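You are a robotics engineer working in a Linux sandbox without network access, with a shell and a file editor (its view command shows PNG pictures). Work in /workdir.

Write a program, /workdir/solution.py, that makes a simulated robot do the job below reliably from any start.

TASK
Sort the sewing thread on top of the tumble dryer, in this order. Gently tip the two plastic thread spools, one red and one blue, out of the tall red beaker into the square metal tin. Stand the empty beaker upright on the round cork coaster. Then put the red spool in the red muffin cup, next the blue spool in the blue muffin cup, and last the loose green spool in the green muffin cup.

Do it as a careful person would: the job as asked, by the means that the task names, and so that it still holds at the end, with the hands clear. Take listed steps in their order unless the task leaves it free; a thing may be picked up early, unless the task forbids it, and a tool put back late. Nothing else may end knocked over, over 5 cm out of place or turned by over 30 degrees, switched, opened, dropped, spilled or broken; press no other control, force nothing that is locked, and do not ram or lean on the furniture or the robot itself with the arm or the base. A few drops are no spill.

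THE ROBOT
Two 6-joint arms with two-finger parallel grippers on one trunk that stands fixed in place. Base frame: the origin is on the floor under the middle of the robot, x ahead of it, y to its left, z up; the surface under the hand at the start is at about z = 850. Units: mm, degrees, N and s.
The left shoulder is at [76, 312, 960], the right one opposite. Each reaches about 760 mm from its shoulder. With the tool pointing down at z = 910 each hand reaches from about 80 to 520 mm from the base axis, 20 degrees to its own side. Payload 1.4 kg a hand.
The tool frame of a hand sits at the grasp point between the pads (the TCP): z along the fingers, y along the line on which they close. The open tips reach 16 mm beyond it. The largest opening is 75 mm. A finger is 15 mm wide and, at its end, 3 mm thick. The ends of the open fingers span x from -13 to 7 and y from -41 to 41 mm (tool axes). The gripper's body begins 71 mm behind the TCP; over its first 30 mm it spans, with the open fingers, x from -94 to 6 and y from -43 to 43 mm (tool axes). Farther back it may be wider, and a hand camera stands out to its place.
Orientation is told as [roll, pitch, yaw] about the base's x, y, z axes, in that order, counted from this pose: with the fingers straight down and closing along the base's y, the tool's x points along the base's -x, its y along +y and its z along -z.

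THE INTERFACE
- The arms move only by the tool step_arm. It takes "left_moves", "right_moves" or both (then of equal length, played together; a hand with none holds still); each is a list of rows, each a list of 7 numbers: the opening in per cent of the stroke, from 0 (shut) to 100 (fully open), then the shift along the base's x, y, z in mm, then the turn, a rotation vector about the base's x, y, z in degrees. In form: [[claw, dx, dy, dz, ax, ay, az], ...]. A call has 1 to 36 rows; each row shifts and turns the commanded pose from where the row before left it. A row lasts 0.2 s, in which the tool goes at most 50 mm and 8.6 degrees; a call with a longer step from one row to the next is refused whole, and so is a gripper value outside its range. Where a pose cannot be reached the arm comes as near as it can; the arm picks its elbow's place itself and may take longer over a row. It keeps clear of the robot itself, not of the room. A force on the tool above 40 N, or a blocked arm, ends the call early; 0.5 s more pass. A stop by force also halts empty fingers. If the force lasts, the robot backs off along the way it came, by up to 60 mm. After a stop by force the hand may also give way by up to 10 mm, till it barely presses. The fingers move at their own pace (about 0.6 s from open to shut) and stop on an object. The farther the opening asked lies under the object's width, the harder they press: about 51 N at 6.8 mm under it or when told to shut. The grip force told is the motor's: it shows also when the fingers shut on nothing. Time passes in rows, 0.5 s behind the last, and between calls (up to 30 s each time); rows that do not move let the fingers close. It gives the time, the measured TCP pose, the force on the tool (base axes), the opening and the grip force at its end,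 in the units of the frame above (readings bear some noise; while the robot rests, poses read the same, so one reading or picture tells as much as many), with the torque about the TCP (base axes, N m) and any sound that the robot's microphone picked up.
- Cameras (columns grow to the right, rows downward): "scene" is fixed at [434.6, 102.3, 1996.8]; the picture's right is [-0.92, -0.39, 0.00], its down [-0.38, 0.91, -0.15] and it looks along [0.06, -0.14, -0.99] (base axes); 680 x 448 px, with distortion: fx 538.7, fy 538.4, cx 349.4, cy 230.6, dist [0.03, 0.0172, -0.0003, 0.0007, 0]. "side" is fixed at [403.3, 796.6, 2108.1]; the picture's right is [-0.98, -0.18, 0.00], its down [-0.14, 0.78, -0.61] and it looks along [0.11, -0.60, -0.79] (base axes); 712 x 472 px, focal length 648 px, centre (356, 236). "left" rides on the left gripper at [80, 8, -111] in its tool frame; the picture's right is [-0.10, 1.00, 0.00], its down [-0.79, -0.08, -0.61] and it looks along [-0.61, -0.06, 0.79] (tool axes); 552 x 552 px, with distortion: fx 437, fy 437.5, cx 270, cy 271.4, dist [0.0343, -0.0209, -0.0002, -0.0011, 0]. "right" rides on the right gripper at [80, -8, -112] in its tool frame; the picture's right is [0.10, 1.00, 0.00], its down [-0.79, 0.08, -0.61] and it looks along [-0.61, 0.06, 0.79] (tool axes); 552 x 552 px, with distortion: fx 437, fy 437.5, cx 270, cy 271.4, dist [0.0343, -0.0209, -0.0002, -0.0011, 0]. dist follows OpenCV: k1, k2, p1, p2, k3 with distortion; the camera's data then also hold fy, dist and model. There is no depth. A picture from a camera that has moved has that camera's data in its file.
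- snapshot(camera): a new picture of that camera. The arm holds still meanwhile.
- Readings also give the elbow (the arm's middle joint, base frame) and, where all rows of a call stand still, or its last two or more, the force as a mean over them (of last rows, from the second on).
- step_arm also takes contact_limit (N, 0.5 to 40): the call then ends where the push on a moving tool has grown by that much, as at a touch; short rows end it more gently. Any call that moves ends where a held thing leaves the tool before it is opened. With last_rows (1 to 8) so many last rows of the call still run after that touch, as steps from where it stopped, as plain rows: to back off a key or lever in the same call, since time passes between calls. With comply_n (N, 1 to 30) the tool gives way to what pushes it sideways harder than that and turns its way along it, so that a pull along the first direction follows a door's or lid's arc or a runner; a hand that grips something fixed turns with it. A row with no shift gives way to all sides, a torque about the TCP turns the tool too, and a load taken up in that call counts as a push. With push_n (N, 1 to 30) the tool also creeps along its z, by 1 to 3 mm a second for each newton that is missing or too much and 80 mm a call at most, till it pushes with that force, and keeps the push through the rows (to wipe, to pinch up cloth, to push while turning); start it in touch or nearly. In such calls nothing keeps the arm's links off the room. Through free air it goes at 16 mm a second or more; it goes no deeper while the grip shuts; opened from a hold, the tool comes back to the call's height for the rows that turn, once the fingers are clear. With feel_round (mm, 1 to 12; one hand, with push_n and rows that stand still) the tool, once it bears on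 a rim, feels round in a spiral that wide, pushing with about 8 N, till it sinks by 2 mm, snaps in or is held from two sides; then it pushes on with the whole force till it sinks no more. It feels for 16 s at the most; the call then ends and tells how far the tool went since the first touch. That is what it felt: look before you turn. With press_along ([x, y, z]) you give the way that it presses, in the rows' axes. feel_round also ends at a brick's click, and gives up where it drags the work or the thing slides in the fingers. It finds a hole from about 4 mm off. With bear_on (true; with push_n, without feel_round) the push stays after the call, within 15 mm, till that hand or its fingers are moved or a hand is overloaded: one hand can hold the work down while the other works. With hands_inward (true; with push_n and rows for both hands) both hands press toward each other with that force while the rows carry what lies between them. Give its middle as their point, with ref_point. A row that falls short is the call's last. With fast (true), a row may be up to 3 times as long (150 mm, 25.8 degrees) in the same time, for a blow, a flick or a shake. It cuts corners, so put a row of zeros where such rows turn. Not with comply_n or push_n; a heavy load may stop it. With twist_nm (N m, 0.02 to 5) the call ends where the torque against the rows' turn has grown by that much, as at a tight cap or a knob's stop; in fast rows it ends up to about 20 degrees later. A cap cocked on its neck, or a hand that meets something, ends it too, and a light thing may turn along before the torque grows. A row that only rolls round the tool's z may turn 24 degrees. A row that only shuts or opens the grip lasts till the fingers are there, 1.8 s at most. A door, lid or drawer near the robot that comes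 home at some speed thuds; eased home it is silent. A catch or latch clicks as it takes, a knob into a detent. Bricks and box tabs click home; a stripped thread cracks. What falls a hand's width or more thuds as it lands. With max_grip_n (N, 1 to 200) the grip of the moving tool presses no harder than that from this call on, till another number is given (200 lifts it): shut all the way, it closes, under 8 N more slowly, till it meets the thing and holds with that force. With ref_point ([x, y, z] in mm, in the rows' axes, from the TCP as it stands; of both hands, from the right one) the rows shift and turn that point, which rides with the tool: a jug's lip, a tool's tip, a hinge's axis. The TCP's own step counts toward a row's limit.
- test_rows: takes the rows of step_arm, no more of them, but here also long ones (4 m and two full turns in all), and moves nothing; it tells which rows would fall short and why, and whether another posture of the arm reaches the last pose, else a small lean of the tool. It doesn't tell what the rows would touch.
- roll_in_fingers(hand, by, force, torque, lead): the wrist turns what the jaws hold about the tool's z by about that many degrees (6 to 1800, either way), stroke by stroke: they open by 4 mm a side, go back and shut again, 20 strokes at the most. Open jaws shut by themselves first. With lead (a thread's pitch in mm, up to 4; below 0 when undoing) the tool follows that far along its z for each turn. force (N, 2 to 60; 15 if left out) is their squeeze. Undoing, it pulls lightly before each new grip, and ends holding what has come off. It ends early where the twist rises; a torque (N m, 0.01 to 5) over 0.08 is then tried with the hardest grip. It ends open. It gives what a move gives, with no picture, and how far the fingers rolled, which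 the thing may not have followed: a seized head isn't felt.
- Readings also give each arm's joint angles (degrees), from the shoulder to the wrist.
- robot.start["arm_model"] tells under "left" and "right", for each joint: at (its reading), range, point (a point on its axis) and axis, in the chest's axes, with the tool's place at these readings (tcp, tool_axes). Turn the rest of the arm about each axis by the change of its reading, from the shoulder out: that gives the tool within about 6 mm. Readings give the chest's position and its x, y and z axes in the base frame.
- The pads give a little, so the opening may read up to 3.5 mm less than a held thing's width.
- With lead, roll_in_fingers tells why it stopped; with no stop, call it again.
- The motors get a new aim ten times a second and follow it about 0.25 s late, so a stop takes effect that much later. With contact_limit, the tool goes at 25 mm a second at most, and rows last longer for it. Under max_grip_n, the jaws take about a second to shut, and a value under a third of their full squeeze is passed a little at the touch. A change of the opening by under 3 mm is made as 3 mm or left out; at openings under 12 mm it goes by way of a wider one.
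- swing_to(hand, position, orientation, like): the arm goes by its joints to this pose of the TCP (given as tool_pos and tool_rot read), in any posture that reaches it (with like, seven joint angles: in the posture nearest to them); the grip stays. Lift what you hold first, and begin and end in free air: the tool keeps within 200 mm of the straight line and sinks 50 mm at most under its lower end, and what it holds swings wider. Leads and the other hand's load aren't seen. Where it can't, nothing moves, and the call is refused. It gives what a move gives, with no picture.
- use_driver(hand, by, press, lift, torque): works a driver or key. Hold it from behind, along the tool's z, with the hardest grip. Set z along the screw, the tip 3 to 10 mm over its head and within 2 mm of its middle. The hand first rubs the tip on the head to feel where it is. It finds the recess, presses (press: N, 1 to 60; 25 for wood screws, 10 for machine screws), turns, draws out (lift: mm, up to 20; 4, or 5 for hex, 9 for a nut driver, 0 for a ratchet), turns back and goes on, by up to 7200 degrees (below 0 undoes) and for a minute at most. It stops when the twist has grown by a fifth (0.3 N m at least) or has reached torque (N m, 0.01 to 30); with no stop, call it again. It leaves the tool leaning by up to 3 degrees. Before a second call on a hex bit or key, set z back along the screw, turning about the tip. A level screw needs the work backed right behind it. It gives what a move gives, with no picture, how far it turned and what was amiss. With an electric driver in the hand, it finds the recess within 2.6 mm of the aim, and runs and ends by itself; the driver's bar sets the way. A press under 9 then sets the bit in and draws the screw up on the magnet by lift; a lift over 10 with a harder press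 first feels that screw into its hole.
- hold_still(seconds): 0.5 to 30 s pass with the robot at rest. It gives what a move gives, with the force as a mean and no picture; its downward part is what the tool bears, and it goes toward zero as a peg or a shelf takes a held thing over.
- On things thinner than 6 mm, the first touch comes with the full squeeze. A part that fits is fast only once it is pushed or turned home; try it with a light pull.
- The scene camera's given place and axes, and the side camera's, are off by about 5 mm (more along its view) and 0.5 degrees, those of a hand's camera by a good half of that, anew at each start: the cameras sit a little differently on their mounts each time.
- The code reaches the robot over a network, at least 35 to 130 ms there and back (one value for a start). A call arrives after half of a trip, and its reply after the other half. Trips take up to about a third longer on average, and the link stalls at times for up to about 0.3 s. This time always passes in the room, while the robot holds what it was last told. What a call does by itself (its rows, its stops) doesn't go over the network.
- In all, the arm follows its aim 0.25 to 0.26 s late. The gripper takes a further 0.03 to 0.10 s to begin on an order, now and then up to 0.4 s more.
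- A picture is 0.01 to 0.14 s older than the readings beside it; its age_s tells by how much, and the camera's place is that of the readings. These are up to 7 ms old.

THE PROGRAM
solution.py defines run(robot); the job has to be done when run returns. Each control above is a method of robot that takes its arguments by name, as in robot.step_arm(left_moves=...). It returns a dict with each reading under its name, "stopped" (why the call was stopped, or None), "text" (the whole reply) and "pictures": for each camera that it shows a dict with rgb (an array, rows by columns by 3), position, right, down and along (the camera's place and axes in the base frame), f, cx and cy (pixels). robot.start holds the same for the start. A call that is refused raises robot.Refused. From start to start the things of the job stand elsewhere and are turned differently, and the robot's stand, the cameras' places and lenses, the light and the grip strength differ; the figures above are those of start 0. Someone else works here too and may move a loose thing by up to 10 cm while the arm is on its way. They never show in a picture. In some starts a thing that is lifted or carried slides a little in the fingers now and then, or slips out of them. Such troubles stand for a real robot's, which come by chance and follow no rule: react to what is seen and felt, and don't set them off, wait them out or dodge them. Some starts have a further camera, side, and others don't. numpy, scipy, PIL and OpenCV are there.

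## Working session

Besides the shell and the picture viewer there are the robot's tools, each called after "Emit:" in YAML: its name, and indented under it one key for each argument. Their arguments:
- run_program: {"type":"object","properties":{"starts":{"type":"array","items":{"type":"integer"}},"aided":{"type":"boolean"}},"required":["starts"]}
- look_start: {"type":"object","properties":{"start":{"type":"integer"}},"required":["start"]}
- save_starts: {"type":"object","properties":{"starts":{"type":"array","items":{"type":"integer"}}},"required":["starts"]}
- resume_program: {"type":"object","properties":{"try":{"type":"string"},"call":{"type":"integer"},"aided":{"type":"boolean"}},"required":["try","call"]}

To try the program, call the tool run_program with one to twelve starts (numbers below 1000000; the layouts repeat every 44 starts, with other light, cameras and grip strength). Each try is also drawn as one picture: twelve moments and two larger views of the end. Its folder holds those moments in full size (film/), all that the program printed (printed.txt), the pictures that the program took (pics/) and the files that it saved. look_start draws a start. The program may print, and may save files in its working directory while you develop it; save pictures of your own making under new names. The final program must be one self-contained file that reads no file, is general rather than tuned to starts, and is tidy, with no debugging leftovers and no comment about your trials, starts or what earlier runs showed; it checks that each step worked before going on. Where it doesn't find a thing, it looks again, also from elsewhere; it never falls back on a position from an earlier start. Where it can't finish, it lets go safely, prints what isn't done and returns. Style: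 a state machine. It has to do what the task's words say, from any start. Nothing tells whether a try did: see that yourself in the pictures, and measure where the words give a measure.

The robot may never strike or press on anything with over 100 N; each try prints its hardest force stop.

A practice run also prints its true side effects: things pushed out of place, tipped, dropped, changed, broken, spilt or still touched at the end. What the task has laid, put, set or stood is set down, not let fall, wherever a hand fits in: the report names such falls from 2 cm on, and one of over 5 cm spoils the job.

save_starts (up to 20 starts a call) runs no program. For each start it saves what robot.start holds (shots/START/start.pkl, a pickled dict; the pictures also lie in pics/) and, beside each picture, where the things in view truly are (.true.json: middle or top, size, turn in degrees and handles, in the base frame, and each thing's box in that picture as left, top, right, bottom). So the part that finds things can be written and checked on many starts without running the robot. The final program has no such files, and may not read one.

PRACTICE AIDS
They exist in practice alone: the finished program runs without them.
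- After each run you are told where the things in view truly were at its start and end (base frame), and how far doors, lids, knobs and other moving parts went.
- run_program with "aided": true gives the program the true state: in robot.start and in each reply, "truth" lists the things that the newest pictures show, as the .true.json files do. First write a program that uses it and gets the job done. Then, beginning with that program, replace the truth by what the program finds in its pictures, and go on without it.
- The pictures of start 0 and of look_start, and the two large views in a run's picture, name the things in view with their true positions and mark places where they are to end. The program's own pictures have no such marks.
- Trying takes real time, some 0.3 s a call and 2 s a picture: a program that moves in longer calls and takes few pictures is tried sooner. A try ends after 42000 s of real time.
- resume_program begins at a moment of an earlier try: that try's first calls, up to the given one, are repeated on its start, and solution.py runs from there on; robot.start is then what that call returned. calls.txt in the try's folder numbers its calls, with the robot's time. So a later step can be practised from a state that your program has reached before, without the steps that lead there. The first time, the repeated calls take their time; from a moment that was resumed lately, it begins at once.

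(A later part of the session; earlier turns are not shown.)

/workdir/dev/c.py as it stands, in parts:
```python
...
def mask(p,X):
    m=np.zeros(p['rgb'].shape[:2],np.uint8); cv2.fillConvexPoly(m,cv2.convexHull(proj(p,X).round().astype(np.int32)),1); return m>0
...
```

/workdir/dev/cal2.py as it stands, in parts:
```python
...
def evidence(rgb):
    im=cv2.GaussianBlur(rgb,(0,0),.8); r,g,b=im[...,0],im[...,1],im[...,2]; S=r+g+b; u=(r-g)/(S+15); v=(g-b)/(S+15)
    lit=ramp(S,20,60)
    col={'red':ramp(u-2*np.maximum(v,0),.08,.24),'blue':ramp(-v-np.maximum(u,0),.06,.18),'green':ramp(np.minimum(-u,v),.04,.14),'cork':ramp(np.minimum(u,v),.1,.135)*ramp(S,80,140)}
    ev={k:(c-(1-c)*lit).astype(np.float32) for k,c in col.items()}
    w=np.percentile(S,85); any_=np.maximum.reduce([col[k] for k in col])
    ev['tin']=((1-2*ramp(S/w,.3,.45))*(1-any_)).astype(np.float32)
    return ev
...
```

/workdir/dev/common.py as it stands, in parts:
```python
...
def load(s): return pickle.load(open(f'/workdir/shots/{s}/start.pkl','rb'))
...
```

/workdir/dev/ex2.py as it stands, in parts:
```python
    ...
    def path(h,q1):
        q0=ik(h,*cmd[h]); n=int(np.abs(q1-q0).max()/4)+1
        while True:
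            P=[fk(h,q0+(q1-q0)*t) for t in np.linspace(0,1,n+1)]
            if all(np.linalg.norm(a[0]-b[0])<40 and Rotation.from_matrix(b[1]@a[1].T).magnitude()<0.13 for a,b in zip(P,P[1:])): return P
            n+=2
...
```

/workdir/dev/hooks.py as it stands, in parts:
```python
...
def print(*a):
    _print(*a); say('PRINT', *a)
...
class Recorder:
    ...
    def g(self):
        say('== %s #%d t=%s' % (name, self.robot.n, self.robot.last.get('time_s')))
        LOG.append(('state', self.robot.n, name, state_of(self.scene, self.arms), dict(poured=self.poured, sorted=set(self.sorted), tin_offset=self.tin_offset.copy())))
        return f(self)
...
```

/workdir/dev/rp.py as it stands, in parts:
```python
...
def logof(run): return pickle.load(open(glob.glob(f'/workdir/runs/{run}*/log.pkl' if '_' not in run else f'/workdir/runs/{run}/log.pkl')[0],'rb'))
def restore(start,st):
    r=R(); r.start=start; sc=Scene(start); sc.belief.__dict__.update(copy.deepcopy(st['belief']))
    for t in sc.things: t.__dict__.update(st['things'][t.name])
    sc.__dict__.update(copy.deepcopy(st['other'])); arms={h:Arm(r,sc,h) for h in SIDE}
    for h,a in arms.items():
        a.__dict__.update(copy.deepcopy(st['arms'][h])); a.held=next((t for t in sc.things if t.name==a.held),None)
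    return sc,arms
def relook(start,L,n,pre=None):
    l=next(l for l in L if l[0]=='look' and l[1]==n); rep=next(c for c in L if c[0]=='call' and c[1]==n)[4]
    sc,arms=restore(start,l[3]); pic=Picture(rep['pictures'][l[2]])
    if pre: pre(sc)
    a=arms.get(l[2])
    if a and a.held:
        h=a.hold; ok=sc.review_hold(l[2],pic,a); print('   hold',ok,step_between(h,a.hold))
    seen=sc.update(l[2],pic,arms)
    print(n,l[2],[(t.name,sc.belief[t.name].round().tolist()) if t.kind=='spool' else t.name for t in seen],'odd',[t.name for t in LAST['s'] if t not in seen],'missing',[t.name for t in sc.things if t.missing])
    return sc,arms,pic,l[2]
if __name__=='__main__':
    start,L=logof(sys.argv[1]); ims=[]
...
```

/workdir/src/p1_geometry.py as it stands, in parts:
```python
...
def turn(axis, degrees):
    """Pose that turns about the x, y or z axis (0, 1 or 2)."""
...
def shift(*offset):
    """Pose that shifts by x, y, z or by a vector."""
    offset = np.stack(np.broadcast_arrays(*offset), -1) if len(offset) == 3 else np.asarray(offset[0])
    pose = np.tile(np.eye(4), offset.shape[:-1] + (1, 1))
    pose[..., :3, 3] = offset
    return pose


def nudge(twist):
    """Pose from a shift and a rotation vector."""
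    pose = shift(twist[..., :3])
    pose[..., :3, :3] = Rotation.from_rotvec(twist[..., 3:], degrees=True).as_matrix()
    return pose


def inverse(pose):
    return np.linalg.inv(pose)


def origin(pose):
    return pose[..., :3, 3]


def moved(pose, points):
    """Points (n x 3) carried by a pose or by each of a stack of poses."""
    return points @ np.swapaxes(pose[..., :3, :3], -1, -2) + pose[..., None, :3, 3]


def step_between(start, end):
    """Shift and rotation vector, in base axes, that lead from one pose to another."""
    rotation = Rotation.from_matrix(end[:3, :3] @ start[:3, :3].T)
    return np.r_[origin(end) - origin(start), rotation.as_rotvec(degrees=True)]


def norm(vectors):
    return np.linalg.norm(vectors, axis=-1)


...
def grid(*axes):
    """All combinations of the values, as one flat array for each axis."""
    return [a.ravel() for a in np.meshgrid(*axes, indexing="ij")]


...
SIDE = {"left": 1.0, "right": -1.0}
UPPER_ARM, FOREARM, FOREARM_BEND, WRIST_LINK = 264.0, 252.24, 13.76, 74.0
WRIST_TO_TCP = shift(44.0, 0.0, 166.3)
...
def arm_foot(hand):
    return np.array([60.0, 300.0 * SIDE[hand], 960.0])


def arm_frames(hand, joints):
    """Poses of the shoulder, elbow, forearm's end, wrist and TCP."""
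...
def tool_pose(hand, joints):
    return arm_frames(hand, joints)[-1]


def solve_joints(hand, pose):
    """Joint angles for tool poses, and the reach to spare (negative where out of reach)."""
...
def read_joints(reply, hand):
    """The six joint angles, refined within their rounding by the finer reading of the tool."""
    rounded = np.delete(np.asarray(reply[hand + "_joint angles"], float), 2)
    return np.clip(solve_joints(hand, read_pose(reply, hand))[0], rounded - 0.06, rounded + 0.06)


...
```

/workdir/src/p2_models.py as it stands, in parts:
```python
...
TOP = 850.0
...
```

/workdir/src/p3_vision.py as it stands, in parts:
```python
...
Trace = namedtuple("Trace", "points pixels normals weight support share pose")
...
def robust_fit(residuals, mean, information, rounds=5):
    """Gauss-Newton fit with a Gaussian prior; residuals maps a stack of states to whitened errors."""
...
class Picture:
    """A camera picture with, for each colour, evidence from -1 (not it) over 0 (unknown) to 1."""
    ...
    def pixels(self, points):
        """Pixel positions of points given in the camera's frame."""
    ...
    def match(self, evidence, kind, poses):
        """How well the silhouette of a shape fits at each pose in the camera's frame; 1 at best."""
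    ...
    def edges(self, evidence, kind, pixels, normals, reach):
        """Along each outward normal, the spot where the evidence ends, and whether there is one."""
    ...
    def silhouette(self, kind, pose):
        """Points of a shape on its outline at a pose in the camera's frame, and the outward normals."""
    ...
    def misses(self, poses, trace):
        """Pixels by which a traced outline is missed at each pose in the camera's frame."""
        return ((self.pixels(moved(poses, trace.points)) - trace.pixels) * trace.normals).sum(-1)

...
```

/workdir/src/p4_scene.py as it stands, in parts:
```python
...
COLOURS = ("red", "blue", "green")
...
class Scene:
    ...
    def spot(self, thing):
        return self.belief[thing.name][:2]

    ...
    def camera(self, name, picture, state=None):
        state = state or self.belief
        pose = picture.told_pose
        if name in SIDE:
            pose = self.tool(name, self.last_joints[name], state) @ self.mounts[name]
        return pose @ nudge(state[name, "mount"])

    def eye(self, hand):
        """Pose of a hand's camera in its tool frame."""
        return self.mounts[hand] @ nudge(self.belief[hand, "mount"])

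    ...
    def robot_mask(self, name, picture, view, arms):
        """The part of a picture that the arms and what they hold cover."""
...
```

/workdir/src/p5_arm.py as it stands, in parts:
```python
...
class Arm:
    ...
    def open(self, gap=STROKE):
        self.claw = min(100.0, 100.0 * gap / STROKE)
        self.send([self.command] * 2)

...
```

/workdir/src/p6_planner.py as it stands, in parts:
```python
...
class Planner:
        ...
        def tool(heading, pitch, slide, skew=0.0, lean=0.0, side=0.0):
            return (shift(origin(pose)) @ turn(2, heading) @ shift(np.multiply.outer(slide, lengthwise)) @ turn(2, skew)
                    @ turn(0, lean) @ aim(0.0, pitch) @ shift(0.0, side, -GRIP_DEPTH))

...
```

```bash
cd /workdir/dev; cat > truecam.py <<'E'
"""Fit the true pose of the hand camera in each look of aided runs, from the true places."""
from rp import *
import os,multiprocessing as mp
def th(r):
    T=r.get('truth'); return (T['things'] if isinstance(T,dict) else T) or []
def items(T,sc,held):
    out=[]
    for t in T:
        n=t['name']; c=np.array(t['centre'])
        if 'tin' in n.split(): out.append(['tin','dark',shift(c[0],c[1],TOP)@turn(2,t['yaw'])])
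        elif n=='coaster': out.append(['coaster','cork',shift(c[0],c[1],TOP)])
        elif 'beaker' in n and t['tilt']<2 and c[2]<922 and held!='beaker': out.append(['beaker','red',shift(c[0],c[1],t['foot_top_z'][0])])
        elif 'muffin' in n:
            k=min((u for u in sc.cups.values() if u.located),key=lambda u:norm(sc.spot(u)-c[:2])); out.append(['cup',k.colour,shift(c[0],c[1],TOP)])
        elif 'spool' in n and c[2]<876:
            if any(('muffin' in u['name'] or 'beaker' in u['name']) and norm(np.subtract(u['centre'],c)[:2])<28 for u in T): continue
            out.append(['spool',None,shift(c)@turn(2,t['yaw']+90)@turn(1,t['tilt'])])
    return out
def fit(pic,C0,its,hid):
    ev={k:v*~hid for k,v in pic.evidence.items()}
    ev[None]=np.maximum.reduce([ev[k] for k in COLOURS])
    a,b,z=grid(np.arange(-15,15.1,1.5),np.arange(-12,12.1,1.5),[-20,-10,0,10,20]); V=turn(0,a)@turn(1,b)@shift(0.,0.,z)@inverse(C0)
    S=sum(pic.match(ev[c],k,V@P).clip(0.2)-0.2 for k,c,P in its)
    best=None
    for Vs in [inverse(C0),V[S.argmax()]]:
        x=np.zeros(6)
        for reach in (22,14,9,6,4,3,3):
            view=inverse(inverse(Vs)@nudge(x)); tr=[]
            for k,c,P in its:
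                X,N=pic.silhouette(k,view@P)
                if len(X)<8: continue
                u,ok=pic.edges(ev[c],k,pic.pixels(moved(view@P,X)),N,reach)
                if ok.sum()>=8: tr.append((k,Trace(moved(P,X[ok]),u[ok],N[ok],0,0,0,0),len(X)))
            if not tr: break
            res=lambda xs: np.hstack([pic.misses(inverse(inverse(Vs)@nudge(xs)),t)*3/reach for _,t,_ in tr])
            x,cov,_=robust_fit(res,np.zeros(6),np.diag(np.array([25,25,25,6,6,6.])**-2),rounds=8)
        if not tr: continue
        good=[(np.abs(pic.misses(inverse(inverse(Vs)@nudge(x)),t))<1.6).sum() for _,t,_ in tr]
        if best is None or sum(good)>best[0]+5: best=(sum(good),inverse(Vs)@nudge(x),cov,[(k,g) for (k,_,_),g in zip(tr,good)],sum(len(t.points) for _,t,_ in tr))
    return best
def one(run):
    f=f'/workdir/dev/cache/tc_{run}.pkl'
    if os.path.exists(f): return
    start,L=logof(run); calls={c[1]:c for c in L if c[0]=='call'}; out=[]
    for l in L:
        if l[0]!='look' or l[2] not in SIDE or l[1]>300: continue
        r=calls[l[1]][4]; h=l[2]; pic=Picture(r['pictures'][h]); sc,arms=restore(start,l[4]); C0=sc.camera(h,pic)
        its=items(th(r),sc,arms[h].held and arms[h].held.name or arms['left'].held and 'beaker')
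        if not its: continue
        b=fit(pic,C0,its,sc.robot_mask(h,pic,inverse(C0),arms))
        if b: out.append(dict(n=l[1],h=h,q=sc.last_joints[h],C0=C0,C=b[1],cov=b[2],good=b[0],found=b[4],parts=b[3],eye=sc.eye(h),held=arms[h].held and arms[h].held.kind,lead=arms[h].lead,told=pic.told_pose,age=r['pictures'][h].get('age_s')))
    pickle.dump(out,open(f,'wb'))
if __name__=='__main__':
    mp.Pool(2).map(one,sys.argv[1:],1)
E
time python3 truecam.py 010_start11 010_start38; cat > tcs.py <<'E'
from rp import *
for run in sys.argv[2:]:
  for d in pickle.load(open(f'cache/tc_{run}.pkl','rb')):
    if d['h'][0] not in sys.argv[1]: continue
    s=np.sqrt(np.diag(d['cov']))
    if s[3:].max()>.5 or d['good']<.6*d['found']: continue
    T=d['C']@inverse(d['eye']); e=step_between(tool_pose(d['h'],d['q']),T); dq=solve_joints(d['h'],T)[0]-d['q']
    eb=step_between(d['C0']@inverse(d['eye']),T)
    print(d['n'],d['h'][0],d['held'] or '',d['good'],'q',d['q'].round().astype(int),'dq',dq,'belief err',eb)
E
python3 tcs.py r 010_start11
```

```text
8 r  240 q [ -4 -19 105  73  79 -27] dq [-1.9 -3.2  1.3 -1.5 -1.8  4. ] belief err [-6.4 -4.4  1.   0.1 -0.2 -0.6]
33 r  223 q [ -4 -19 105  73  79 -27] dq [-1.9 -3.5  1.5 -1.6 -1.7  4. ] belief err [-4.5 -4.8  1.2  0.  -0.1 -0.2]
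73 r  136 q [ 27  38  66  48  81 -55] dq [ 0.2 -5.3  8.1 -6.3 -0.7  6.2] belief err [-7.3 -5.7 -8.1 -0.2 -0.  -0.8]
75 r  151 q [ 27  48  58  42  63 -40] dq [ 0.4 -5.5  9.1 -6.8 -0.8  6.1] belief err [-5.6 -7.1 -7.  -0.3  0.3 -0.2]
87 r  131 q [ 29  64  25  61  81 -21] dq [  0.4 -13.7  25.9 -14.9  -0.8   6. ] belief err [-14.1 -14.9 -13.5  -0.6   0.9   0.2]
93 r  104 q [ 32  60  42  34  86 -25] dq [ 0.3 -7.5 13.9 -9.5 -0.7  6.3] belief err [ -5.9 -12.8 -12.2  -0.4   0.5  -0.2]
113 r  234 q [ -3 -20 106  73  79 -26] dq [-1.7 -3.5  1.5 -1.7 -1.6  4.1] belief err [-3.8 -6.2 -0.4  0.  -0.2  0.2]
120 r  112 q [ 29  60  35  56  81 -21] dq [ 1.8 -4.6  7.2 -2.3  3.5  5.1] belief err [-12.2  -8.  -12.   -5.5   1.4   0. ]
124 r  163 q [32 43 45 62 94 -1] dq [ 0.6 -6.1  9.7 -6.5 -0.9  5.6] belief err [-6.8 -4.9 -8.6 -0.7  0.7  0.6]
126 r  204 q [ 33  60  34  56 112  57] dq [  0.2  -9.7  17.9 -11.3  -1.2   5.8] belief err [-10.5 -10.9  -7.   -0.6   1.    0. ]
145 r  226 q [ -3 -19 104  72  79 -26] dq [-1.7 -3.4  1.5 -1.7 -1.7  4. ] belief err [-4.4 -4.7  0.7 -0.1 -0.1  0.2]
147 r  128 q [ 27  43  55  64  83 -58] dq [ 0.4 -6.6 11.3 -8.7 -0.7  6.5] belief err [ -7.6  -5.3 -10.5  -0.   -0.   -0.7]
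150 r  135 q [ 30  51  50  50  75 -29] dq [ 1.1 -5.3  9.  -6.1  1.6  5.9] belief err [-6.1 -6.9 -8.7 -2.6  0.1 -0.6]
172 r  221 q [ 34  63  25  68 115  51] dq [  0.6 -14.7  28.  -16.6  -0.8   6. ] belief err [-16.2 -11.8 -10.4  -1.3   0.4   0. ]
178 r  194 q [ 33  63  26  63 117  63] dq [  0.6 -13.9  26.7 -15.9  -0.8   6. ] belief err [-16.5 -12.2 -10.3  -1.4   0.7  -0. ]
202 r  229 q [ -4 -20 105  73  79 -26] dq [-2.1 -3.5  1.5 -1.7 -2.   3.6] belief err [-4.5 -3.9  0.7 -0.1  0.1  0.2]
204 r  172 q [ 30  51  36  70  92 -40] dq [ 0.1 -8.1 11.9 -8.7 -1.6  5.9] belief err [-3.2 -5.8  2.1 -0.   0.2  0.2]
206 r  183 q [ 35  61  32  65 114  49] dq [  0.3 -10.9  20.3 -12.8  -1.2   5.6] belief err [-10.1 -11.6  -5.1  -1.1   0.7   0.2]
209 r  158 q [ 36  60  33  65 122  74] dq [  0.4 -11.   21.6 -13.3  -0.9   5.7] belief err [-13.  -14.3 -13.   -1.6   1.2   0.1]
214 r  206 q [ 35  62  31  60 126  67] dq [  0.4 -11.9  22.5 -14.2  -1.    5.5] belief err [-11.8 -11.3  -4.5  -1.3   0.5   0.2]
220 r  244 q [ 34  61  30  63 118  65] dq [  0.3 -12.1  22.8 -14.3  -1.2   5.4] belief err [-11.2  -9.   -3.1  -0.7   0.4   0.9]
238 r  232 q [ -4 -19 105  73  79 -26] dq [-2.  -3.3  1.5 -1.6 -2.2  3.4] belief err [-4.9 -4.1  0.8 -0.   0.1  0.1]
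240 r  148 q [ 31  50  37  70  92 -40] dq [ 0.3 -7.4 11.8 -7.7 -1.2  6.2] belief err [-7.2 -3.   0.3 -0.2  0.4 -0.3]
244 r  136 q [ 39  56  42  51 127  34] dq [ 0.4 -7.  12.7 -8.4 -1.   6.3] belief err [-6.4 -5.5 -2.5 -0.8  0.5 -0.4]
259 r spool 82 q [ 39  56  45  49 129  37] dq [ 0.2 -7.3 13.2 -9.8 -1.8  4.8] belief err [-6.3 -6.5 -1.7 -0.4 -0.2  0.6]
261 r spool 180 q [ 23   7 120  16 120  23] dq [-0.1 -4.2  3.9 -3.9 -2.   4.9] belief err [-4.8 -3.7 -0.2 -0.   0.   0.1]
274 r  235 q [16 28 78 70 97 26] dq [-0.2 -4.6  6.4 -6.1 -1.1  4.9] belief err [-4.8 -3.5 -1.5 -0.5 -0.3  0.2]
276 r  111 q [ 30  51  34  82  87 -56] dq [  0.5 -10.   19.  -12.9  -1.2   5.8] belief err [-8.  -2.4 -7.9 -0.1 -0.3 -0.3]
293 r  101 q [33 61 29 57 92 -6] dq [  0.2 -12.1  22.8 -13.7  -1.4   5.6] belief err [-12.2  -9.8  -7.2  -0.7   0.7  -0.1]
296 r  87 q [ 24  57  36  62  59 -66] dq [  0.6  -9.3  17.2 -11.   -0.6   5.5] belief err [-9.4 -2.9 -7.1 -1.2  0.1 -0.6]
real	0m12.065s
user	0m19.034s
sys	0m0.515s
```

```bash
cd /workdir/dev; time python3 truecam.py $(ls ../runs | grep -E '^010|^008') 2>&1 | tail -3; cat > tcfit.py <<'E'
from rp import *
from scipy.optimize import least_squares
def frames(hand,q,L):
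    side=SIDE[hand]; q=q.T
    sh=shift(arm_foot(hand))@turn(2,-side*q[0])@shift(20.,0.,0.)@turn(1,q[1])
    el=sh@shift(0.,0.,UPPER_ARM+L[0])@turn(1,q[2]-FOREARM_BEND)
    fo=el@shift(0.,0.,FOREARM+L[1])@turn(1,q[3]+FOREARM_BEND)
    wr=fo@shift(0.,0.,WRIST_LINK+L[2])@turn(0,side*(90-q[4]))
    return sh,el,fo,wr,wr@turn(2,-side*q[5])@WRIST_TO_TCP
def torques(h,q):
    def U(q):
        sh,el,fo,wr,tc=arm_frames(h,q)
        return 1.2*(sh[:,2,3]+el[:,2,3])/2+.9*(el[:,2,3]+fo[:,2,3])/2+.45*wr[:,2,3]+.9*moved(tc,np.array([[-30,0,-110.]]))[:,0,2]
    return np.array([(U(q+np.eye(6)[i]*.01)-U(q))/np.radians(.01) for i in range(6)]).T/1000
def tw(T): return np.c_[T[:,:3,3],Rotation.from_matrix(T[:,:3,:3]).as_rotvec(degrees=True)]
SETS=[]
for f in sorted(glob.glob('cache/tc_*.pkl')):
    D=pickle.load(open(f,'rb'))
    for h in SIDE:
        G=[]
        for d in D:
            s=np.sqrt(np.diag(d['cov']))
            if d['h']!=h or s[3:].max()>.5 or d['good']<.65*d['found'] or d['good']<100 or d['q'][2]<28: continue
            if any(norm(g['q']-d['q'])<3 for g in G): continue
            G.append(d)
        if len(G)>=(10 if h=='right' else 8):
            q=np.array([d['q'] for d in G])
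            SETS.append(dict(name=f[9:-4],h=h,q=q,tau=torques(h,q),C=np.array([d['C'] for d in G]),eye=G[-1]['eye'],lead=np.array([d['lead'] for d in G]),n=[d['n'] for d in G],
              W=np.array([np.linalg.cholesky(np.linalg.inv(d['cov']*2+np.diag([.7,.7,.7,.12,.12,.12])**2)).T for d in G])))
NAMES=['off','foot','tool','len','flex','gain','back','trail','sin']
PRI=np.array([[2,2,2,3,3,3],[8,8,8,.5,.5,.5],[2,2,2,.5,.5,.5],[6,6,6,1,1,1],[3,3,3,10,10,10],[2]*6,[1]*6,[.6]*6,[2]*6],float)
def model(S,z):
    q=S['q']; dq=z[0]-z[4]*S['tau']+z[5]*(q-[0,30,70,50,90,0])/57.3-z[6]*np.tanh(S['tau']/.01)+z[7]*np.tanh(S['lead']/.15)+z[8]*(1-np.cos(np.radians(q-[0,30,70,50,90,0])))
    f=arm_foot(S['h'])
    return shift(f)@nudge(z[1])@shift(-f)@frames(S['h'],q+dq,z[3])[-1]@S['eye']@nudge(z[2])
def fit(S,mask):
    def full(x): z=np.zeros(PRI.shape); z[mask]=x*PRI[mask]; return z
    def res(x): return np.r_[np.einsum('nij,nj->ni',S['W'],tw(inverse(S['C'])@model(S,full(x)))).ravel(),x]
    r=least_squares(res,np.zeros(mask.sum()),loss='cauchy',f_scale=2,max_nfev=15); z=full(r.x)
    J=r.jac; ev=r.cost+.5*np.linalg.slogdet(J.T@J)[1]
    return z,ev,tw(inverse(S['C']@inverse(S['eye']))@model(S,z)@inverse(S['eye']))
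def M(*names):
    m=np.zeros(PRI.shape,bool); m[0]=True; m[1,:3]=True; m[2]=True
    for n in names:
        if n=='tilt': m[1]=True
        elif n=='len': m[3,:3]=True
        else: m[NAMES.index(n)]=True
    return m
if __name__=='__main__':
    print([(S['name'],S['h'][0],len(S['q'])) for S in SETS])
    for names in [(),('tilt',),('len',),('flex',),('gain',),('back',),('trail',),('sin',),('len','flex'),('len','gain'),('len','back'),('len','flex','gain','back','tilt')]:
        R_=[fit(S,M(*names)) for S in SETS]; E=np.vstack([r[2] for r in R_])
        print(names,'%.0f'%sum(r[1] for r in R_),'q80',np.percentile(np.abs(E),80,0).round(2).tolist(),np.array([r[1] for r in R_]).round().astype(int))
E
time python3 tcfit.py
```

```text
[('010_start11', 'r', 18), ('010_start24', 'r', 19), ('010_start34', 'r', 11), ('010_start6', 'r', 17)]
() 503 q80 [1.76, 2.17, 2.07, 0.46, 0.54, 0.33] [167 154  72 110]
('tilt',) 486 q80 [1.57, 1.92, 2.38, 0.41, 0.5, 0.34] [163 146  71 106]
('len',) 489 q80 [1.47, 1.74, 1.74, 0.48, 0.55, 0.33] [159 142  75 112]
('flex',) 491 q80 [1.59, 1.74, 1.96, 0.47, 0.47, 0.29] [163 144  72 112]
('gain',) 507 q80 [1.63, 1.89, 1.58, 0.44, 0.48, 0.27] [159 149  81 118]
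('back',) 508 q80 [1.75, 1.96, 2.02, 0.46, 0.5, 0.28] [165 155  74 113]
('trail',) 510 q80 [1.64, 1.44, 2.13, 0.43, 0.49, 0.22] [168 157  75 110]
('sin',) 496 q80 [1.79, 1.75, 2.25, 0.42, 0.49, 0.26] [162 146  75 114]
('len', 'flex') 483 q80 [1.62, 1.69, 1.74, 0.46, 0.45, 0.31] [154 139  75 115]
('len', 'gain') 513 q80 [1.71, 1.75, 1.73, 0.42, 0.48, 0.26] [159 150  82 122]
('len', 'back') 493 q80 [1.46, 1.73, 1.74, 0.48, 0.5, 0.24] [157 145  77 114]
('len', 'flex', 'gain', 'back', 'tilt') 510 q80 [1.44, 1.79, 1.77, 0.38, 0.44, 0.26] [162 146  82 119]
real	0m53.138s
user	1m35.347s
sys	0m2.368s

real	0m4.694s
user	0m4.821s
sys	0m0.040s
```

```bash
cd /workdir/dev; sed -i "s/if len(G)>=(10 if h=='right' else 8):/if len(G)>=(7 if h=='right' else 5):/; s/d\['good'\]<100 or/d['good']<80 or/" tcfit.py; python3 - <<'E'
from tcfit import *
np.set_printoptions(suppress=True,precision=1,linewidth=200)
for S in SETS:
    z,ev,E=fit(S,M()); z2,ev2,E2=fit(S,M('len','flex','tilt'))
    print(S['name'],S['h'][0],len(S['q']),'%.0f %.0f'%(ev,ev2),'off',z[0],'foot',z[1,:3],'|',z2[0],z2[1],'len',z2[3,:3],'flex',z2[4,1:4])
S=[S for S in SETS if S['name']=='010_start11' and S['h']=='right'][0]
z,ev,E=fit(S,M())
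for n,q,e in zip(S['n'],S['q'],E): print(n,q.round(),e)
E
```

```text
008_start10 l 5 46 46 off [-0.2 -0.4 -0.4  2.8 -1.3 -0.6] foot [ 8.7  5.  -8.4] | [ 0.1 -1.3  0.3  1.7 -0.8 -0.3] [11.7  4.  -2.6  0.1 -0.3 -0. ] len [ 4.5 -0.   1.9] flex [1.2 1.9 3.3]
010_start1 r 10 62 66 off [-0.7  0.6 -1.   2.7 -1.1 -1.1] foot [ 4.7  1.8 -2.2] | [-0.5  0.4 -0.3  2.  -1.  -0.9] [ 7.7  1.6 -1.9  0.1 -0.7 -0. ] len [-0.5 -1.9 -0.4] flex [ 0.5 -0.   4.3]
010_start11 l 5 48 52 off [ 0.7 -0.1 -0.3  0.5  3.3 -2.9] foot [ 0.9 -7.3 -0.2] | [ 0.7 -0.7  0.6 -0.6  3.5 -2.8] [-0.9 -4.9  2.  -0.2 -0.3 -0. ] len [2.9 2.2 2. ] flex [0.4 1.3 2.4]
010_start11 r 20 178 164 off [-0.   1.  -2.5 -1.9 -1.2  5. ] foot [-22.5  -9.2  -4.1] | [ 0.3 -0.1 -1.6 -1.9 -1.3  5.5] [-12.5  -7.2  -2.6  -0.2  -0.2   0. ] len [-4.  -4.8  0. ] flex [ 0.5 -1.4  8.5]
010_start13 r 10 125 123 off [-1.   0.4 -1.9 -0.  -3.1 -0.9] foot [-7.6 -4.4 -4.1] | [-1.  -0.4 -1.3 -0.9 -3.2 -1. ] [-7.8 -3.  -0.9 -0.1 -0.4 -0.1] len [-3.5  2.4 -0.6] flex [0.5 0.7 8.1]
010_start16 r 9 69 74 off [-0.1  0.   0.2 -0.9 -0.5 -3. ] foot [-5.6  1.8  1. ] | [-0.1 -1.   0.7 -1.  -0.2 -2.9] [-6.2  1.3  1.9  0.1 -0.2 -0. ] len [0.1 2.  2.6] flex [ 0.8 -0.1  5.9]
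010_start20 r 9 64 63 off [-0.4  0.6 -0.3  2.1 -1.1  3.6] foot [ 4.5 -3.   0.3] | [-0.1  1.1  0.   1.6 -1.3  4. ] [ 7.7 -4.4  5.6 -0.2 -0.9 -0. ] len [-1.9 -1.8  3.5] flex [-0.1  0.1  7.2]
010_start24 l 8 59 61 off [ 0.1  0.4 -1.4 -0.3  1.2  1.1] foot [-6.6  0.3 -3. ] | [ 0.2 -0.6 -0.2 -1.4  1.2  1.2] [-3.4 -0.4  1.2 -0.  -0.5 -0. ] len [ 0.9 -3.8  1.9] flex [0.8 0.8 2.2]
010_start24 r 22 171 148 off [ 0.   0.8 -1.5  5.   1.6 -3.5] foot [13.7  3.3 -3.7] | [-0.   0.3 -0.9  4.5  1.3 -3.4] [17.7  4.5 -1.1 -0.2 -0.5 -0. ] len [-3.6 -1.2 -0.2] flex [ 0.7 -0.6  5.7]
010_start34 l 5 53 54 off [ 0.2  0.5 -1.1  2.5  0.2 -0.6] foot [ 4.2  0.5 -2.1] | [ 0.3 -1.  -0.5  2.4  0.7 -0.4] [ 4.5  0.6 -5.8 -0.  -0.6 -0. ] len [ 0.3  6.5 -2.6] flex [ 0.8  1.8 -3.6]
010_start34 r 11 72 73 off [-0.2  0.4 -0.7  2.9  0.3  3.1] foot [11.2 -1.1 -1.2] | [-0.3  0.3 -0.2  2.5  0.1  3. ] [12.2 -0.2 -0.2  0.2 -0.6 -0. ] len [-1.6 -0.6  0.5] flex [ 0.4 -0.6  8.6]
010_start5 r 8 58 60 off [-0.7  0.3 -0.6  2.8 -0.2 -1.8] foot [ 6.1  5.9 -2.6] | [-0.4 -0.5 -0.1  2.3  0.2 -1.4] [11.8  5.  -0.5  0.  -0.2 -0. ] len [-1.8 -1.2 -1.6] flex [0.5 0.7 5.5]
010_start6 l 6 54 54 off [-0.4  0.3 -0.1  0.  -0.2  0.8] foot [-0.9  1.3  1. ] | [-0.1  0.2 -0.4  0.4 -0.3  1. ] [ 0.9  0.6 -2.2  0.  -1.1  0. ] len [-1.1 -0.3 -0.5] flex [0.5 0.5 5.1]
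010_start6 r 20 153 150 off [-0.1  0.3 -1.   3.3  0.7  0.8] foot [ 7.7  0.5 -3.2] | [-0.   0.2 -0.9  3.   0.5  0.9] [10.4  0.4 -3.9 -0.  -0.8 -0. ] len [-1.2 -1.1  0.8] flex [0.5 0.5 4.5]
8 [ -4. -19. 105.  73.  79. -27.] [ 2.3 -3.1 -3.6 -0.1  0.5  0.1]
73 [ 27.  38.  66.  48.  81. -55.] [-1.7  0.6  1.4 -0.  -0.  -0.3]
75 [ 27.  48.  58.  42.  63. -40.] [ 0.6 -1.   0.5  0.2 -0.2 -0.2]
93 [ 32.  60.  42.  34.  86. -25.] [-0.3  0.8  0.   0.1 -0.1 -0.4]
124 [32. 43. 45. 62. 94. -1.] [ 1.8 -1.6  0.8  0.2 -0.2  0.6]
126 [ 33.  60.  34.  56. 112.  57.] [ 0.9 -0.5  0.7  0.  -0.   0.1]
147 [ 27.  43.  55.  64.  83. -58.] [-0.4 -0.3 -1.2 -0.5  0.4 -0.4]
150 [ 30.  51.  50.  50.  75. -29.] [-0.2  0.3 -0.3 -1.4 -1.6  0.3]
204 [ 30.  51.  36.  70.  92. -40.] [ 8.4  7.8  9.1 -0.6  1.5 -0.4]
206 [ 35.  61.  32.  65. 114.  49.] [ 0.3  0.9  0.5  0.  -0.   0. ]
209 [ 36.  60.  33.  65. 122.  74.] [-1.7  5.2 -3.2 -0.6  0.   0.3]
214 [ 35.  62.  31.  60. 126.  67.] [-0.4  0.8  0.3  0.1  0.1  0.1]
220 [ 34.  61.  30.  63. 118.  65.] [-0.8  0.4  0.9  0.1  0.1  0.1]
244 [ 39.  56.  42.  51. 127.  34.] [ 1.  -0.6 -1.8 -0.4 -0.2 -0.3]
259 [ 39.  56.  45.  49. 129.  37.] [ 2.1 -0.5 -2.3  0.4  0.   0.3]
261 [ 23.   7. 120.  16. 120.  23.] [-0.5 -2.2  0.9  0.5  0.3 -0. ]
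274 [16. 28. 78. 70. 97. 26.] [ 0.7 -3.9  0.5 -0.1  1.   0.1]
276 [ 30.  51.  34.  82.  87. -56.] [-0.3  0.1 -4.2 -0.7  0.6 -0. ]
293 [33. 61. 29. 57. 92. -6.] [-4.5  0.9  1.9  0.  -0.2 -0.1]
296 [ 24.  57.  36.  62.  59. -66.] [ 0.7 -2.2 -1.4 -0.1 -0.3  0.1]
```

```bash
cd /workdir/dev; python3 - <<'E'
from tcfit import *
import tcfit
np.set_printoptions(suppress=True,precision=1,linewidth=200)
PRI[2]=[15,15,6,.5,.5,.5]
for names in [(),('tilt',),('flex',),('len',),('back',),('trail',),('flex','tilt')]:
    R_=[fit(S,M(*names)) for S in SETS]; print(names,sum(r[1] for r in R_).round())
PRI[2]=[2,2,2,.5,.5,.5]
for names in [(),('flex',),('flex','tilt')]:
    R_=[fit(S,M(*names)) for S in SETS]; print('narrow',names,sum(r[1] for r in R_).round())
PRI[2]=[15,15,6,.5,.5,.5]
for S in SETS:
    z,ev,E=fit(S,M('flex'))
    print(S['name'],S['h'][0],len(S['q']),'%.0f'%(ev),'off',z[0],'foot',z[1,:3],'tool(cam axes)',z[2],'tool axes',S['eye'][:3,:3]@z[2,:3],'flex',z[4,1:4])
E
```

```text
() 1265.0
('tilt',) 1230.0
('flex',) 1255.0
('len',) 1260.0
('back',) 1287.0
('trail',) 1339.0
('flex', 'tilt') 1230.0
narrow () 1214.0
narrow ('flex',) 1204.0
narrow ('flex', 'tilt') 1177.0
008_start10 l 5 46 off [-0.1 -1.5  0.   2.9 -0.9 -0.5] foot [ 13.3  15.4 -17.6] tool(cam axes) [-10.3  16.7  -2.2  -0.1  -0.2  -0.1] tool axes [-10.8 -11.4 -12. ] flex [ 1.2  0.5 -0.4]
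010_start1 r 10 68 off [-0.6 -0.2 -0.6  2.3 -1.  -0.9] foot [ 5.9  1.5 -2.6] tool(cam axes) [-0.5  1.4  0.3 -0.2  0.2  0.1] tool axes [-1.3 -0.4 -0.7] flex [0.5 0.4 3.6]
010_start11 l 5 54 off [ 0.8 -0.8  0.1  0.3  3.4 -2.8] foot [ 1.7 -7.4  0.1] tool(cam axes) [ 1.7 -1.9 -0.9 -0.1 -0.1  0. ] tool axes [1.9 1.8 0.5] flex [ 0.4 -0.1  3.3]
010_start11 r 20 177 off [-0.1 -0.2 -2.2 -1.4 -1.1  5.2] foot [-21.3  -7.5  -9.2] tool(cam axes) [-1.6  1.1  1.7  0.1  0.3  0.3] tool axes [-2.1 -1.4  0.7] flex [ 0.6 -1.7 10.3]
010_start13 r 10 127 off [-1.1 -0.3 -1.7 -1.2 -3.1 -1.2] foot [-8.5 -3.8  1.8] tool(cam axes) [ 2.1 -2.5  3.1  0.   0.  -0. ] tool axes [0.3 2.1 4. ] flex [ 0.4  1.6 10.4]
010_start16 r 9 75 off [-0.1 -0.9  0.3 -1.1 -0.2 -2.8] foot [-5.2  1.9  0.9] tool(cam axes) [-1.5  1.8  0.8 -0.   0.1 -0. ] tool axes [-2.  -1.3 -0.5] flex [0.6 0.4 3.4]
010_start20 r 9 70 off [-0.4  1.1 -0.5  1.5 -0.9  3.7] foot [ 3.3 -2.4  4. ] tool(cam axes) [-1.  -1.  -0.5 -0.1 -0.   0.1] tool axes [ 1.  -1.1  0.2] flex [-0.3  0.7  8.8]
010_start24 l 8 62 off [ 0.1 -1.6 -0.  -1.3  1.3  1.1] foot [-4.1 -0.8 -2.4] tool(cam axes) [ 0.1  3.5  0.1  0.4 -0.1 -0.1] tool axes [-2.8 -0.2 -2.1] flex [ 1.   1.1 -0. ]
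010_start24 r 22 166 off [-0.1 -0.3 -0.6  4.4  1.6 -3.5] foot [14.1  4.3 -2.5] tool(cam axes) [-0.8 -1.6  1.6  0.   0.2  0.1] tool axes [ 0.2 -0.8  2.3] flex [ 0.7 -0.7  8.1]
010_start34 l 5 57 off [ 0.3 -0.5 -0.5  2.7  0.4 -0.5] foot [15.2  1.1  0.5] tool(cam axes) [-5.2 -4.4 -8.4 -0.4  0.3  0.3] tool axes [ 9.1 -4.4 -3.8] flex [ 0.5  0.3 -3.4]
010_start34 r 11 76 off [-0.3  0.1 -0.3  2.5  0.2  2.8] foot [10.9 -1.1  0.7] tool(cam axes) [ 3.  -3.1  0.3  0.3  0.1  0.1] tool axes [2.6 2.8 2.1] flex [ 0.2 -1.1 11. ]
010_start5 r 8 61 off [-0.5 -0.4 -0.9  2.6  0.2 -1.4] foot [ 7.5  5.9 -1.1] tool(cam axes) [-2.4 -1.   0.9  0.   0.3  0.2] tool axes [ 0.  -2.4  1.3] flex [0.4 1.2 6.6]
010_start6 l 6 58 off [-0.2 -1.1 -0.5  0.5  0.1  1. ] foot [ 1.2  0.8 -2.4] tool(cam axes) [ 0.1  1.5  0.9  0.2 -0.2 -0.2] tool axes [-1.8 -0.1 -0.2] flex [1.  0.9 5.8]
010_start6 r 20 159 off [-0.1 -0.1 -1.2  3.2  0.7  0.7] foot [ 8.2  0.5 -3.6] tool(cam axes) [ 0.8 -0.8  1.5  0.1 -0.1 -0.1] tool axes [-0.2  0.8  1.7] flex [0.3 0.3 4.8]
```

```bash
cd /workdir/dev; python3 - <<'E'
from tcfit import *
np.set_printoptions(suppress=True,precision=1,linewidth=200)
PRI[1,:3]=20
ref=np.array([-0.2,26.7,93.3,59.8,89.6,-0.3])
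for S in SETS:
    z,ev,E=fit(S,M('flex','tilt')); start,_=logof(S['name']); h=S['h']; q0=read_joints(start,h)
    o=[]
    for q in (q0,ref):
        S2=dict(S,q=q[None],tau=torques(h,q[None]),lead=np.zeros((1,6))); T=model(S2,z)[0]@inverse(S['eye']); o.append(step_between(tool_pose(h,q),T))
    print(S['name'],h[0],len(S['q']),'q0',q0.round(),'err at start',o[0],'ref',o[1][:3],'foot',z[1])
E
```

```text
008_start10 l 5 q0 [-37.   9. 116.  54.  90. -37.] err at start [ 9.  -5.2  0.4 -2.2  0.8 -0.4] ref [5.8 1.  1.4] foot [13.4  4.9 -7.4 -0.1 -0.4 -0. ]
010_start1 r 10 q0 [-0. 27. 93. 60. 90. -0.] err at start [1.1 0.5 0.8 1.4 1.6 0.3] ref [1.1 0.5 0.8] foot [ 6.6  0.6 -2.9  0.  -0.6 -0. ]
010_start11 l 5 q0 [-33.   6.  97.  77.  91. -33.] err at start [-3.9  0.4  2.7  2.5  1.8 -3.8] ref [0.2 1.1 2.6] foot [ 2.7 -7.7 -0.4 -0.4 -0.3 -0. ]
010_start11 r 20 q0 [-0. 27. 93. 60. 90. -0.] err at start [ 3.2 -2.2 -1.   1.6 -4.2 -5.5] ref [ 3.1 -2.2 -0.6] foot [-21.3  -8.6  -7.6  -0.5  -0.1  -0. ]
010_start13 r 10 q0 [-0. 27. 93. 60. 90. -0.] err at start [ 3.2 -0.7  0.7  3.1 -2.3  0.1] ref [ 3.2 -0.7  0.9] foot [-8.3 -4.7 -1.8 -0.3 -0.4 -0.1]
010_start16 r 9 q0 [ 0. 27. 93. 60. 90. -0.] err at start [-0.6 -0.5  0.9  0.4 -1.   2.8] ref [-0.6 -0.5  0.9] foot [-4.9  2.   1.3  0.1 -0.2 -0. ]
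010_start20 r 9 q0 [ 0. 27. 93. 60. 90. -0.] err at start [-2.8 -1.   2.   1.1  1.8 -4.4] ref [-2.7 -0.9  2.1] foot [ 5.6 -5.8  2.8 -0.3 -0.8 -0. ]
010_start24 l 8 q0 [  0.   8. 118.  54.  90.  -0.] err at start [ 1.8  1.3  0.8  1.1 -1.6  1. ] ref [1.5 1.  1.1] foot [-4.4 -0.2 -2.2 -0.1 -0.5 -0. ]
010_start24 r 22 q0 [-0. 27. 93. 59. 90. -0.] err at start [-0.  -3.5  1.4 -1.2  3.7  3.4] ref [ 0.  -3.5  1.4] foot [15.5  3.4 -2.6 -0.2 -0.5 -0. ]
010_start34 l 5 q0 [ 0. 27. 93. 60. 90. -0.] err at start [ 0.  -0.5  5.8  0.6  1.5 -0.6] ref [ 0.1 -0.5  5.8] foot [10.   0.8 -5.   0.1 -1.2 -0. ]
010_start34 r 11 q0 [-0. 27. 93. 60. 90. -0.] err at start [ 1.8  2.4  1.   0.2  2.3 -3.1] ref [1.9 2.4 1.1] foot [11.4 -1.1 -1.7  0.3 -0.7 -0. ]
010_start5 r 8 q0 [ -0.   8. 118.  53.  90.  -0.] err at start [-0.3  0.4  1.5  0.2  2.   0.8] ref [-0.6 -0.4  1.5] foot [ 8.3  5.  -1.7 -0.1 -0.  -0. ]
010_start6 l 6 q0 [ -0.   8. 118.  54.  90.  -0.] err at start [ 1.3  0.4  0.7 -0.4  0.   1.3] ref [1.1 0.6 1.1] foot [ 0.9  1.3 -2.2  0.1 -1.1  0. ]
010_start6 r 20 q0 [-0. 27. 93. 60. 90. -0.] err at start [ 1.1 -0.6  0.1 -0.6  2.2 -1. ] ref [ 1.1 -0.7  0.1] foot [ 9.6 -0.2 -6.2 -0.1 -0.8 -0. ]
```

```bash
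cd /workdir/dev; python3 truecam.py $(ls ../runs | grep -E '^007|^009') 2>&1 | tail -3; cat > tcshared.py <<'E'
from tcfit import *
np.set_printoptions(suppress=True,precision=2,linewidth=200)
ref=np.array([[0,27,93,60,90,0.]])
PRI[1,:3]=25; PRI[0]=[.8,.8,.8,3,2.5,3.5]
def shared(names,own=(),show=False):
    m=M(*own); ms=M(*names)&~M(); k=m.sum(); ks=ms.sum()
    def full(x,i):
        z=np.zeros(PRI.shape); z[m]=x[ks+i*k:ks+(i+1)*k]*PRI[m]*np.where(M()[m],1,.4); z[ms]+=x[:ks]*PRI[ms]; return z
    def one(x,i):
        S=SETS[i]; z=full(x,i); z0=z.copy(); z0[2]=0; z0[3:]=0
        at=origin(model(dict(S,q=ref,tau=torques(S['h'],ref),lead=0*ref,eye=np.eye(4)),z0)[0])-origin(tool_pose(S['h'],ref[0]))
        return np.r_[np.einsum('nij,nj->ni',S['W'],tw(inverse(S['C'])@model(S,z))).ravel(),at/3]
    N=len(SETS); x=np.zeros(ks+N*k)
    for it in range(10):
        rows=[];rs=[]
        for i in range(N):
            r=one(x,i); J=np.zeros((len(r),len(x)))
            for j in [*range(ks),*range(ks+i*k,ks+(i+1)*k)]:
                y=x.copy(); y[j]+=1e-4; J[:,j]=(one(y,i)-r)/1e-4
            rows.append(J); rs.append(r)
        J=np.vstack(rows); r=np.concatenate(rs); w=1/(1+(r/2)**2) if it>1 else 1/np.sqrt(1+(r/2)**2)
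        H=(J.T*w)@J+np.eye(len(x)); x-=np.linalg.solve(H,(J.T*w)@r+x)
    ev=2*np.log1p((r/2)**2).sum()+.5*x@x+.5*np.linalg.slogdet(H)[1]
    E=np.vstack([tw(inverse(S['C']@inverse(S['eye']))@model(S,full(x,i))@inverse(S['eye'])) for i,S in enumerate(SETS)])
    z=np.zeros(PRI.shape); z[ms]=x[:ks]*PRI[ms]
    print(names,own,'%.0f'%ev,'q80',np.percentile(np.abs(E),80,0),*[f'\n     {NAMES[i]} {z[i]}' for i in range(len(z)) if z[i].any()])
    if show:
        for i,S in enumerate(SETS): print(S['name'],S['h'][0],full(x,i)[0].round(1),full(x,i)[1,:3].round(1),full(x,i)[2].round(1))
if __name__=='__main__':
    for n in [(),('tilt',),('flex',),('len',),('gain',),('back',),('trail',),('sin',),('tilt','flex')]: shared(n)
    shared(('flex',),('tilt',)); shared(('flex',),('len',)); shared(('flex',),('gain',)); shared(('flex',),show=True)
E
time python3 tcshared.py
```

```text
() () 1790 q80 [1.67 1.68 2.01 0.47 0.53 0.3 ]
('tilt',) () 1734 q80 [1.58 1.64 1.99 0.43 0.44 0.3 ] 
     foot [ 0.    0.    0.   -0.16 -0.69 -0.06]
('flex',) () 1735 q80 [1.62 1.65 2.03 0.49 0.44 0.31] 
     flex [ 0.    0.47 -0.54  5.35  3.63  1.71]
('len',) () 1772 q80 [1.53 1.66 1.91 0.48 0.54 0.3 ] 
     len [-0.58 -1.39 -2.2   0.    0.    0.  ]
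('gain',) () 1733 q80 [1.56 1.71 1.77 0.49 0.42 0.32] 
     gain [-0.12 -0.03 -0.42 -0.53 -0.24 -0.03]
('back',) () 1792 q80 [1.7  1.66 1.97 0.48 0.52 0.31] 
     back [ 0.    0.22 -0.3   0.35  0.06  0.07]
('trail',) () 1730 q80 [1.52 1.3  1.89 0.46 0.54 0.27] 
     trail [-0.16 -0.01 -0.02 -0.02 -0.06 -0.05]
('sin',) () 1766 q80 [1.55 1.65 1.88 0.49 0.51 0.31] 
     sin [-0.42 -1.11  1.06 -1.53 -0.36 -0.01]
('tilt', 'flex') () 1668 q80 [1.56 1.54 1.94 0.41 0.36 0.29] 
     foot [ 0.    0.    0.   -0.04 -0.82 -0.07] 
     flex [ 0.    0.48 -0.56  5.12 10.3   2.13]
('flex',) ('tilt',) 1706 q80 [1.49 1.65 1.91 0.46 0.41 0.31] 
     flex [ 0.    0.45 -0.56  5.15  5.13  1.66]
('flex',) ('len',) 1724 q80 [1.47 1.59 1.74 0.49 0.44 0.31] 
     flex [ 0.    0.47 -0.82  5.    4.55  1.96]
('flex',) ('gain',) 1807 q80 [1.47 1.51 1.68 0.45 0.39 0.27] 
     flex [ 0.    0.06  0.    5.13  0.88 -9.92]
('flex',) () 1735 q80 [1.62 1.65 2.03 0.49 0.44 0.31] 
     flex [ 0.    0.47 -0.54  5.35  3.63  1.71]
007_start2 r [ 0.2 -0.4  0.1 -0.1  1.3  0.4] [-1.2  2.6  0.5] [-0.3  0.2 -0.3 -0.1  0.   0.1]
007_start21 r [ 0.2 -0.3 -0.3  2.6  0.5  0. ] [ 6.9  0.9 -2.2] [ 0.   0.1 -0.3  0.  -0.1 -0.1]
007_start26 r [-0.6 -1.   1.1  0.9 -1.1  1.5] [4.3 0.  0.4] [ 0.1 -1.3  1.3 -0.1 -0.1 -0. ]
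007_start4 l [-0.6 -0.2 -0.7 -3.9 -2.8  1.1] [-20.2   6.7  -1.6] [-0.9  1.3  0.6  0.1  0.   0.2]
007_start4 r [ 1.1 -0.7  0.3  0.8  2.3 -2.1] [ 3.4  2.7 -1.1] [-0.4 -0.3  0.2 -0.1 -0.1 -0. ]
008_start10 l [-0.  -0.8  0.1  2.5 -0.8 -0.4] [ 9.7  4.1 -6.3] [ 0.3  2.4 -0.4 -0.2 -0.3 -0.2]
010_start1 r [-0.5 -0.2 -0.2  2.3 -1.  -0.9] [ 6.4  1.3 -2.3] [-0.2  0.9  0.5 -0.3  0.1  0.1]
010_start11 l [ 0.6 -0.7 -0.1  0.3  3.5 -3. ] [ 0.7 -8.4 -1.6] [ 1.2 -1.1 -1.1  0.1 -0.1 -0.2]
010_start11 r [ 0.1  0.  -1.8 -2.2 -1.1  5.2] [-20.8  -9.7  -4.9] [-1.3  1.6  1.7  0.1  0.1  0.4]
010_start13 r [-1.  -0.4 -0.5 -1.1 -3.  -1. ] [-8.  -3.6 -1.3] [ 1.1  0.3  0.9 -0.1  0.1 -0.1]
010_start16 r [-0.1 -0.5  0.4 -1.  -0.3 -3. ] [-5.5  2.1  1.3] [-0.8  1.2  0.6 -0.1 -0.   0. ]
010_start20 r [-0.3 -0.1  0.2  2.  -1.2  3.7] [ 6.  -3.8 -0.1] [-0.2  1.  -0.9  0.1 -0.1  0. ]
010_start24 l [ 0.1 -0.6 -0.2 -1.1  1.3  1.1] [-5.8 -0.4 -1.8] [-0.1  2.4  0.6  0.3 -0.1 -0. ]
010_start24 r [-0.  -0.1 -0.5  4.4  1.6 -3.5] [14.5  4.1 -3.1] [-0.6 -0.8  0.8  0.   0.1  0. ]
010_start34 l [ 0.4 -0.3 -0.5  2.2  0.6 -0.3] [ 6.4  1.2 -3.6] [-0.9 -0.2 -1.  -0.5  0.1  0.3]
010_start34 r [-0.3 -0.3 -0.2  2.6  0.2  3.1] [11.3 -0.9 -1.7] [ 1.9 -0.9 -0.9  0.3  0.3 -0. ]
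010_start5 r [-0.5 -0.5 -0.   2.7  0.1 -1.6] [ 8.3  5.2 -2.9] [-1.4  0.1 -0.1  0.   0.1  0.3]
010_start6 l [-0.2 -0.2 -0.   0.1  0.1  1. ] [-0.2  1.1  0.1] [-0.   0.3  0.3  0.2 -0.3 -0.2]
010_start6 r [-0.1 -0.4 -0.6  3.2  0.7  0.9] [ 9.1  0.7 -5.1] [ 0.6 -0.1  0.8  0.1 -0.1 -0.2]
real	1m49.654s
user	2m1.296s
sys	0m0.151s
```

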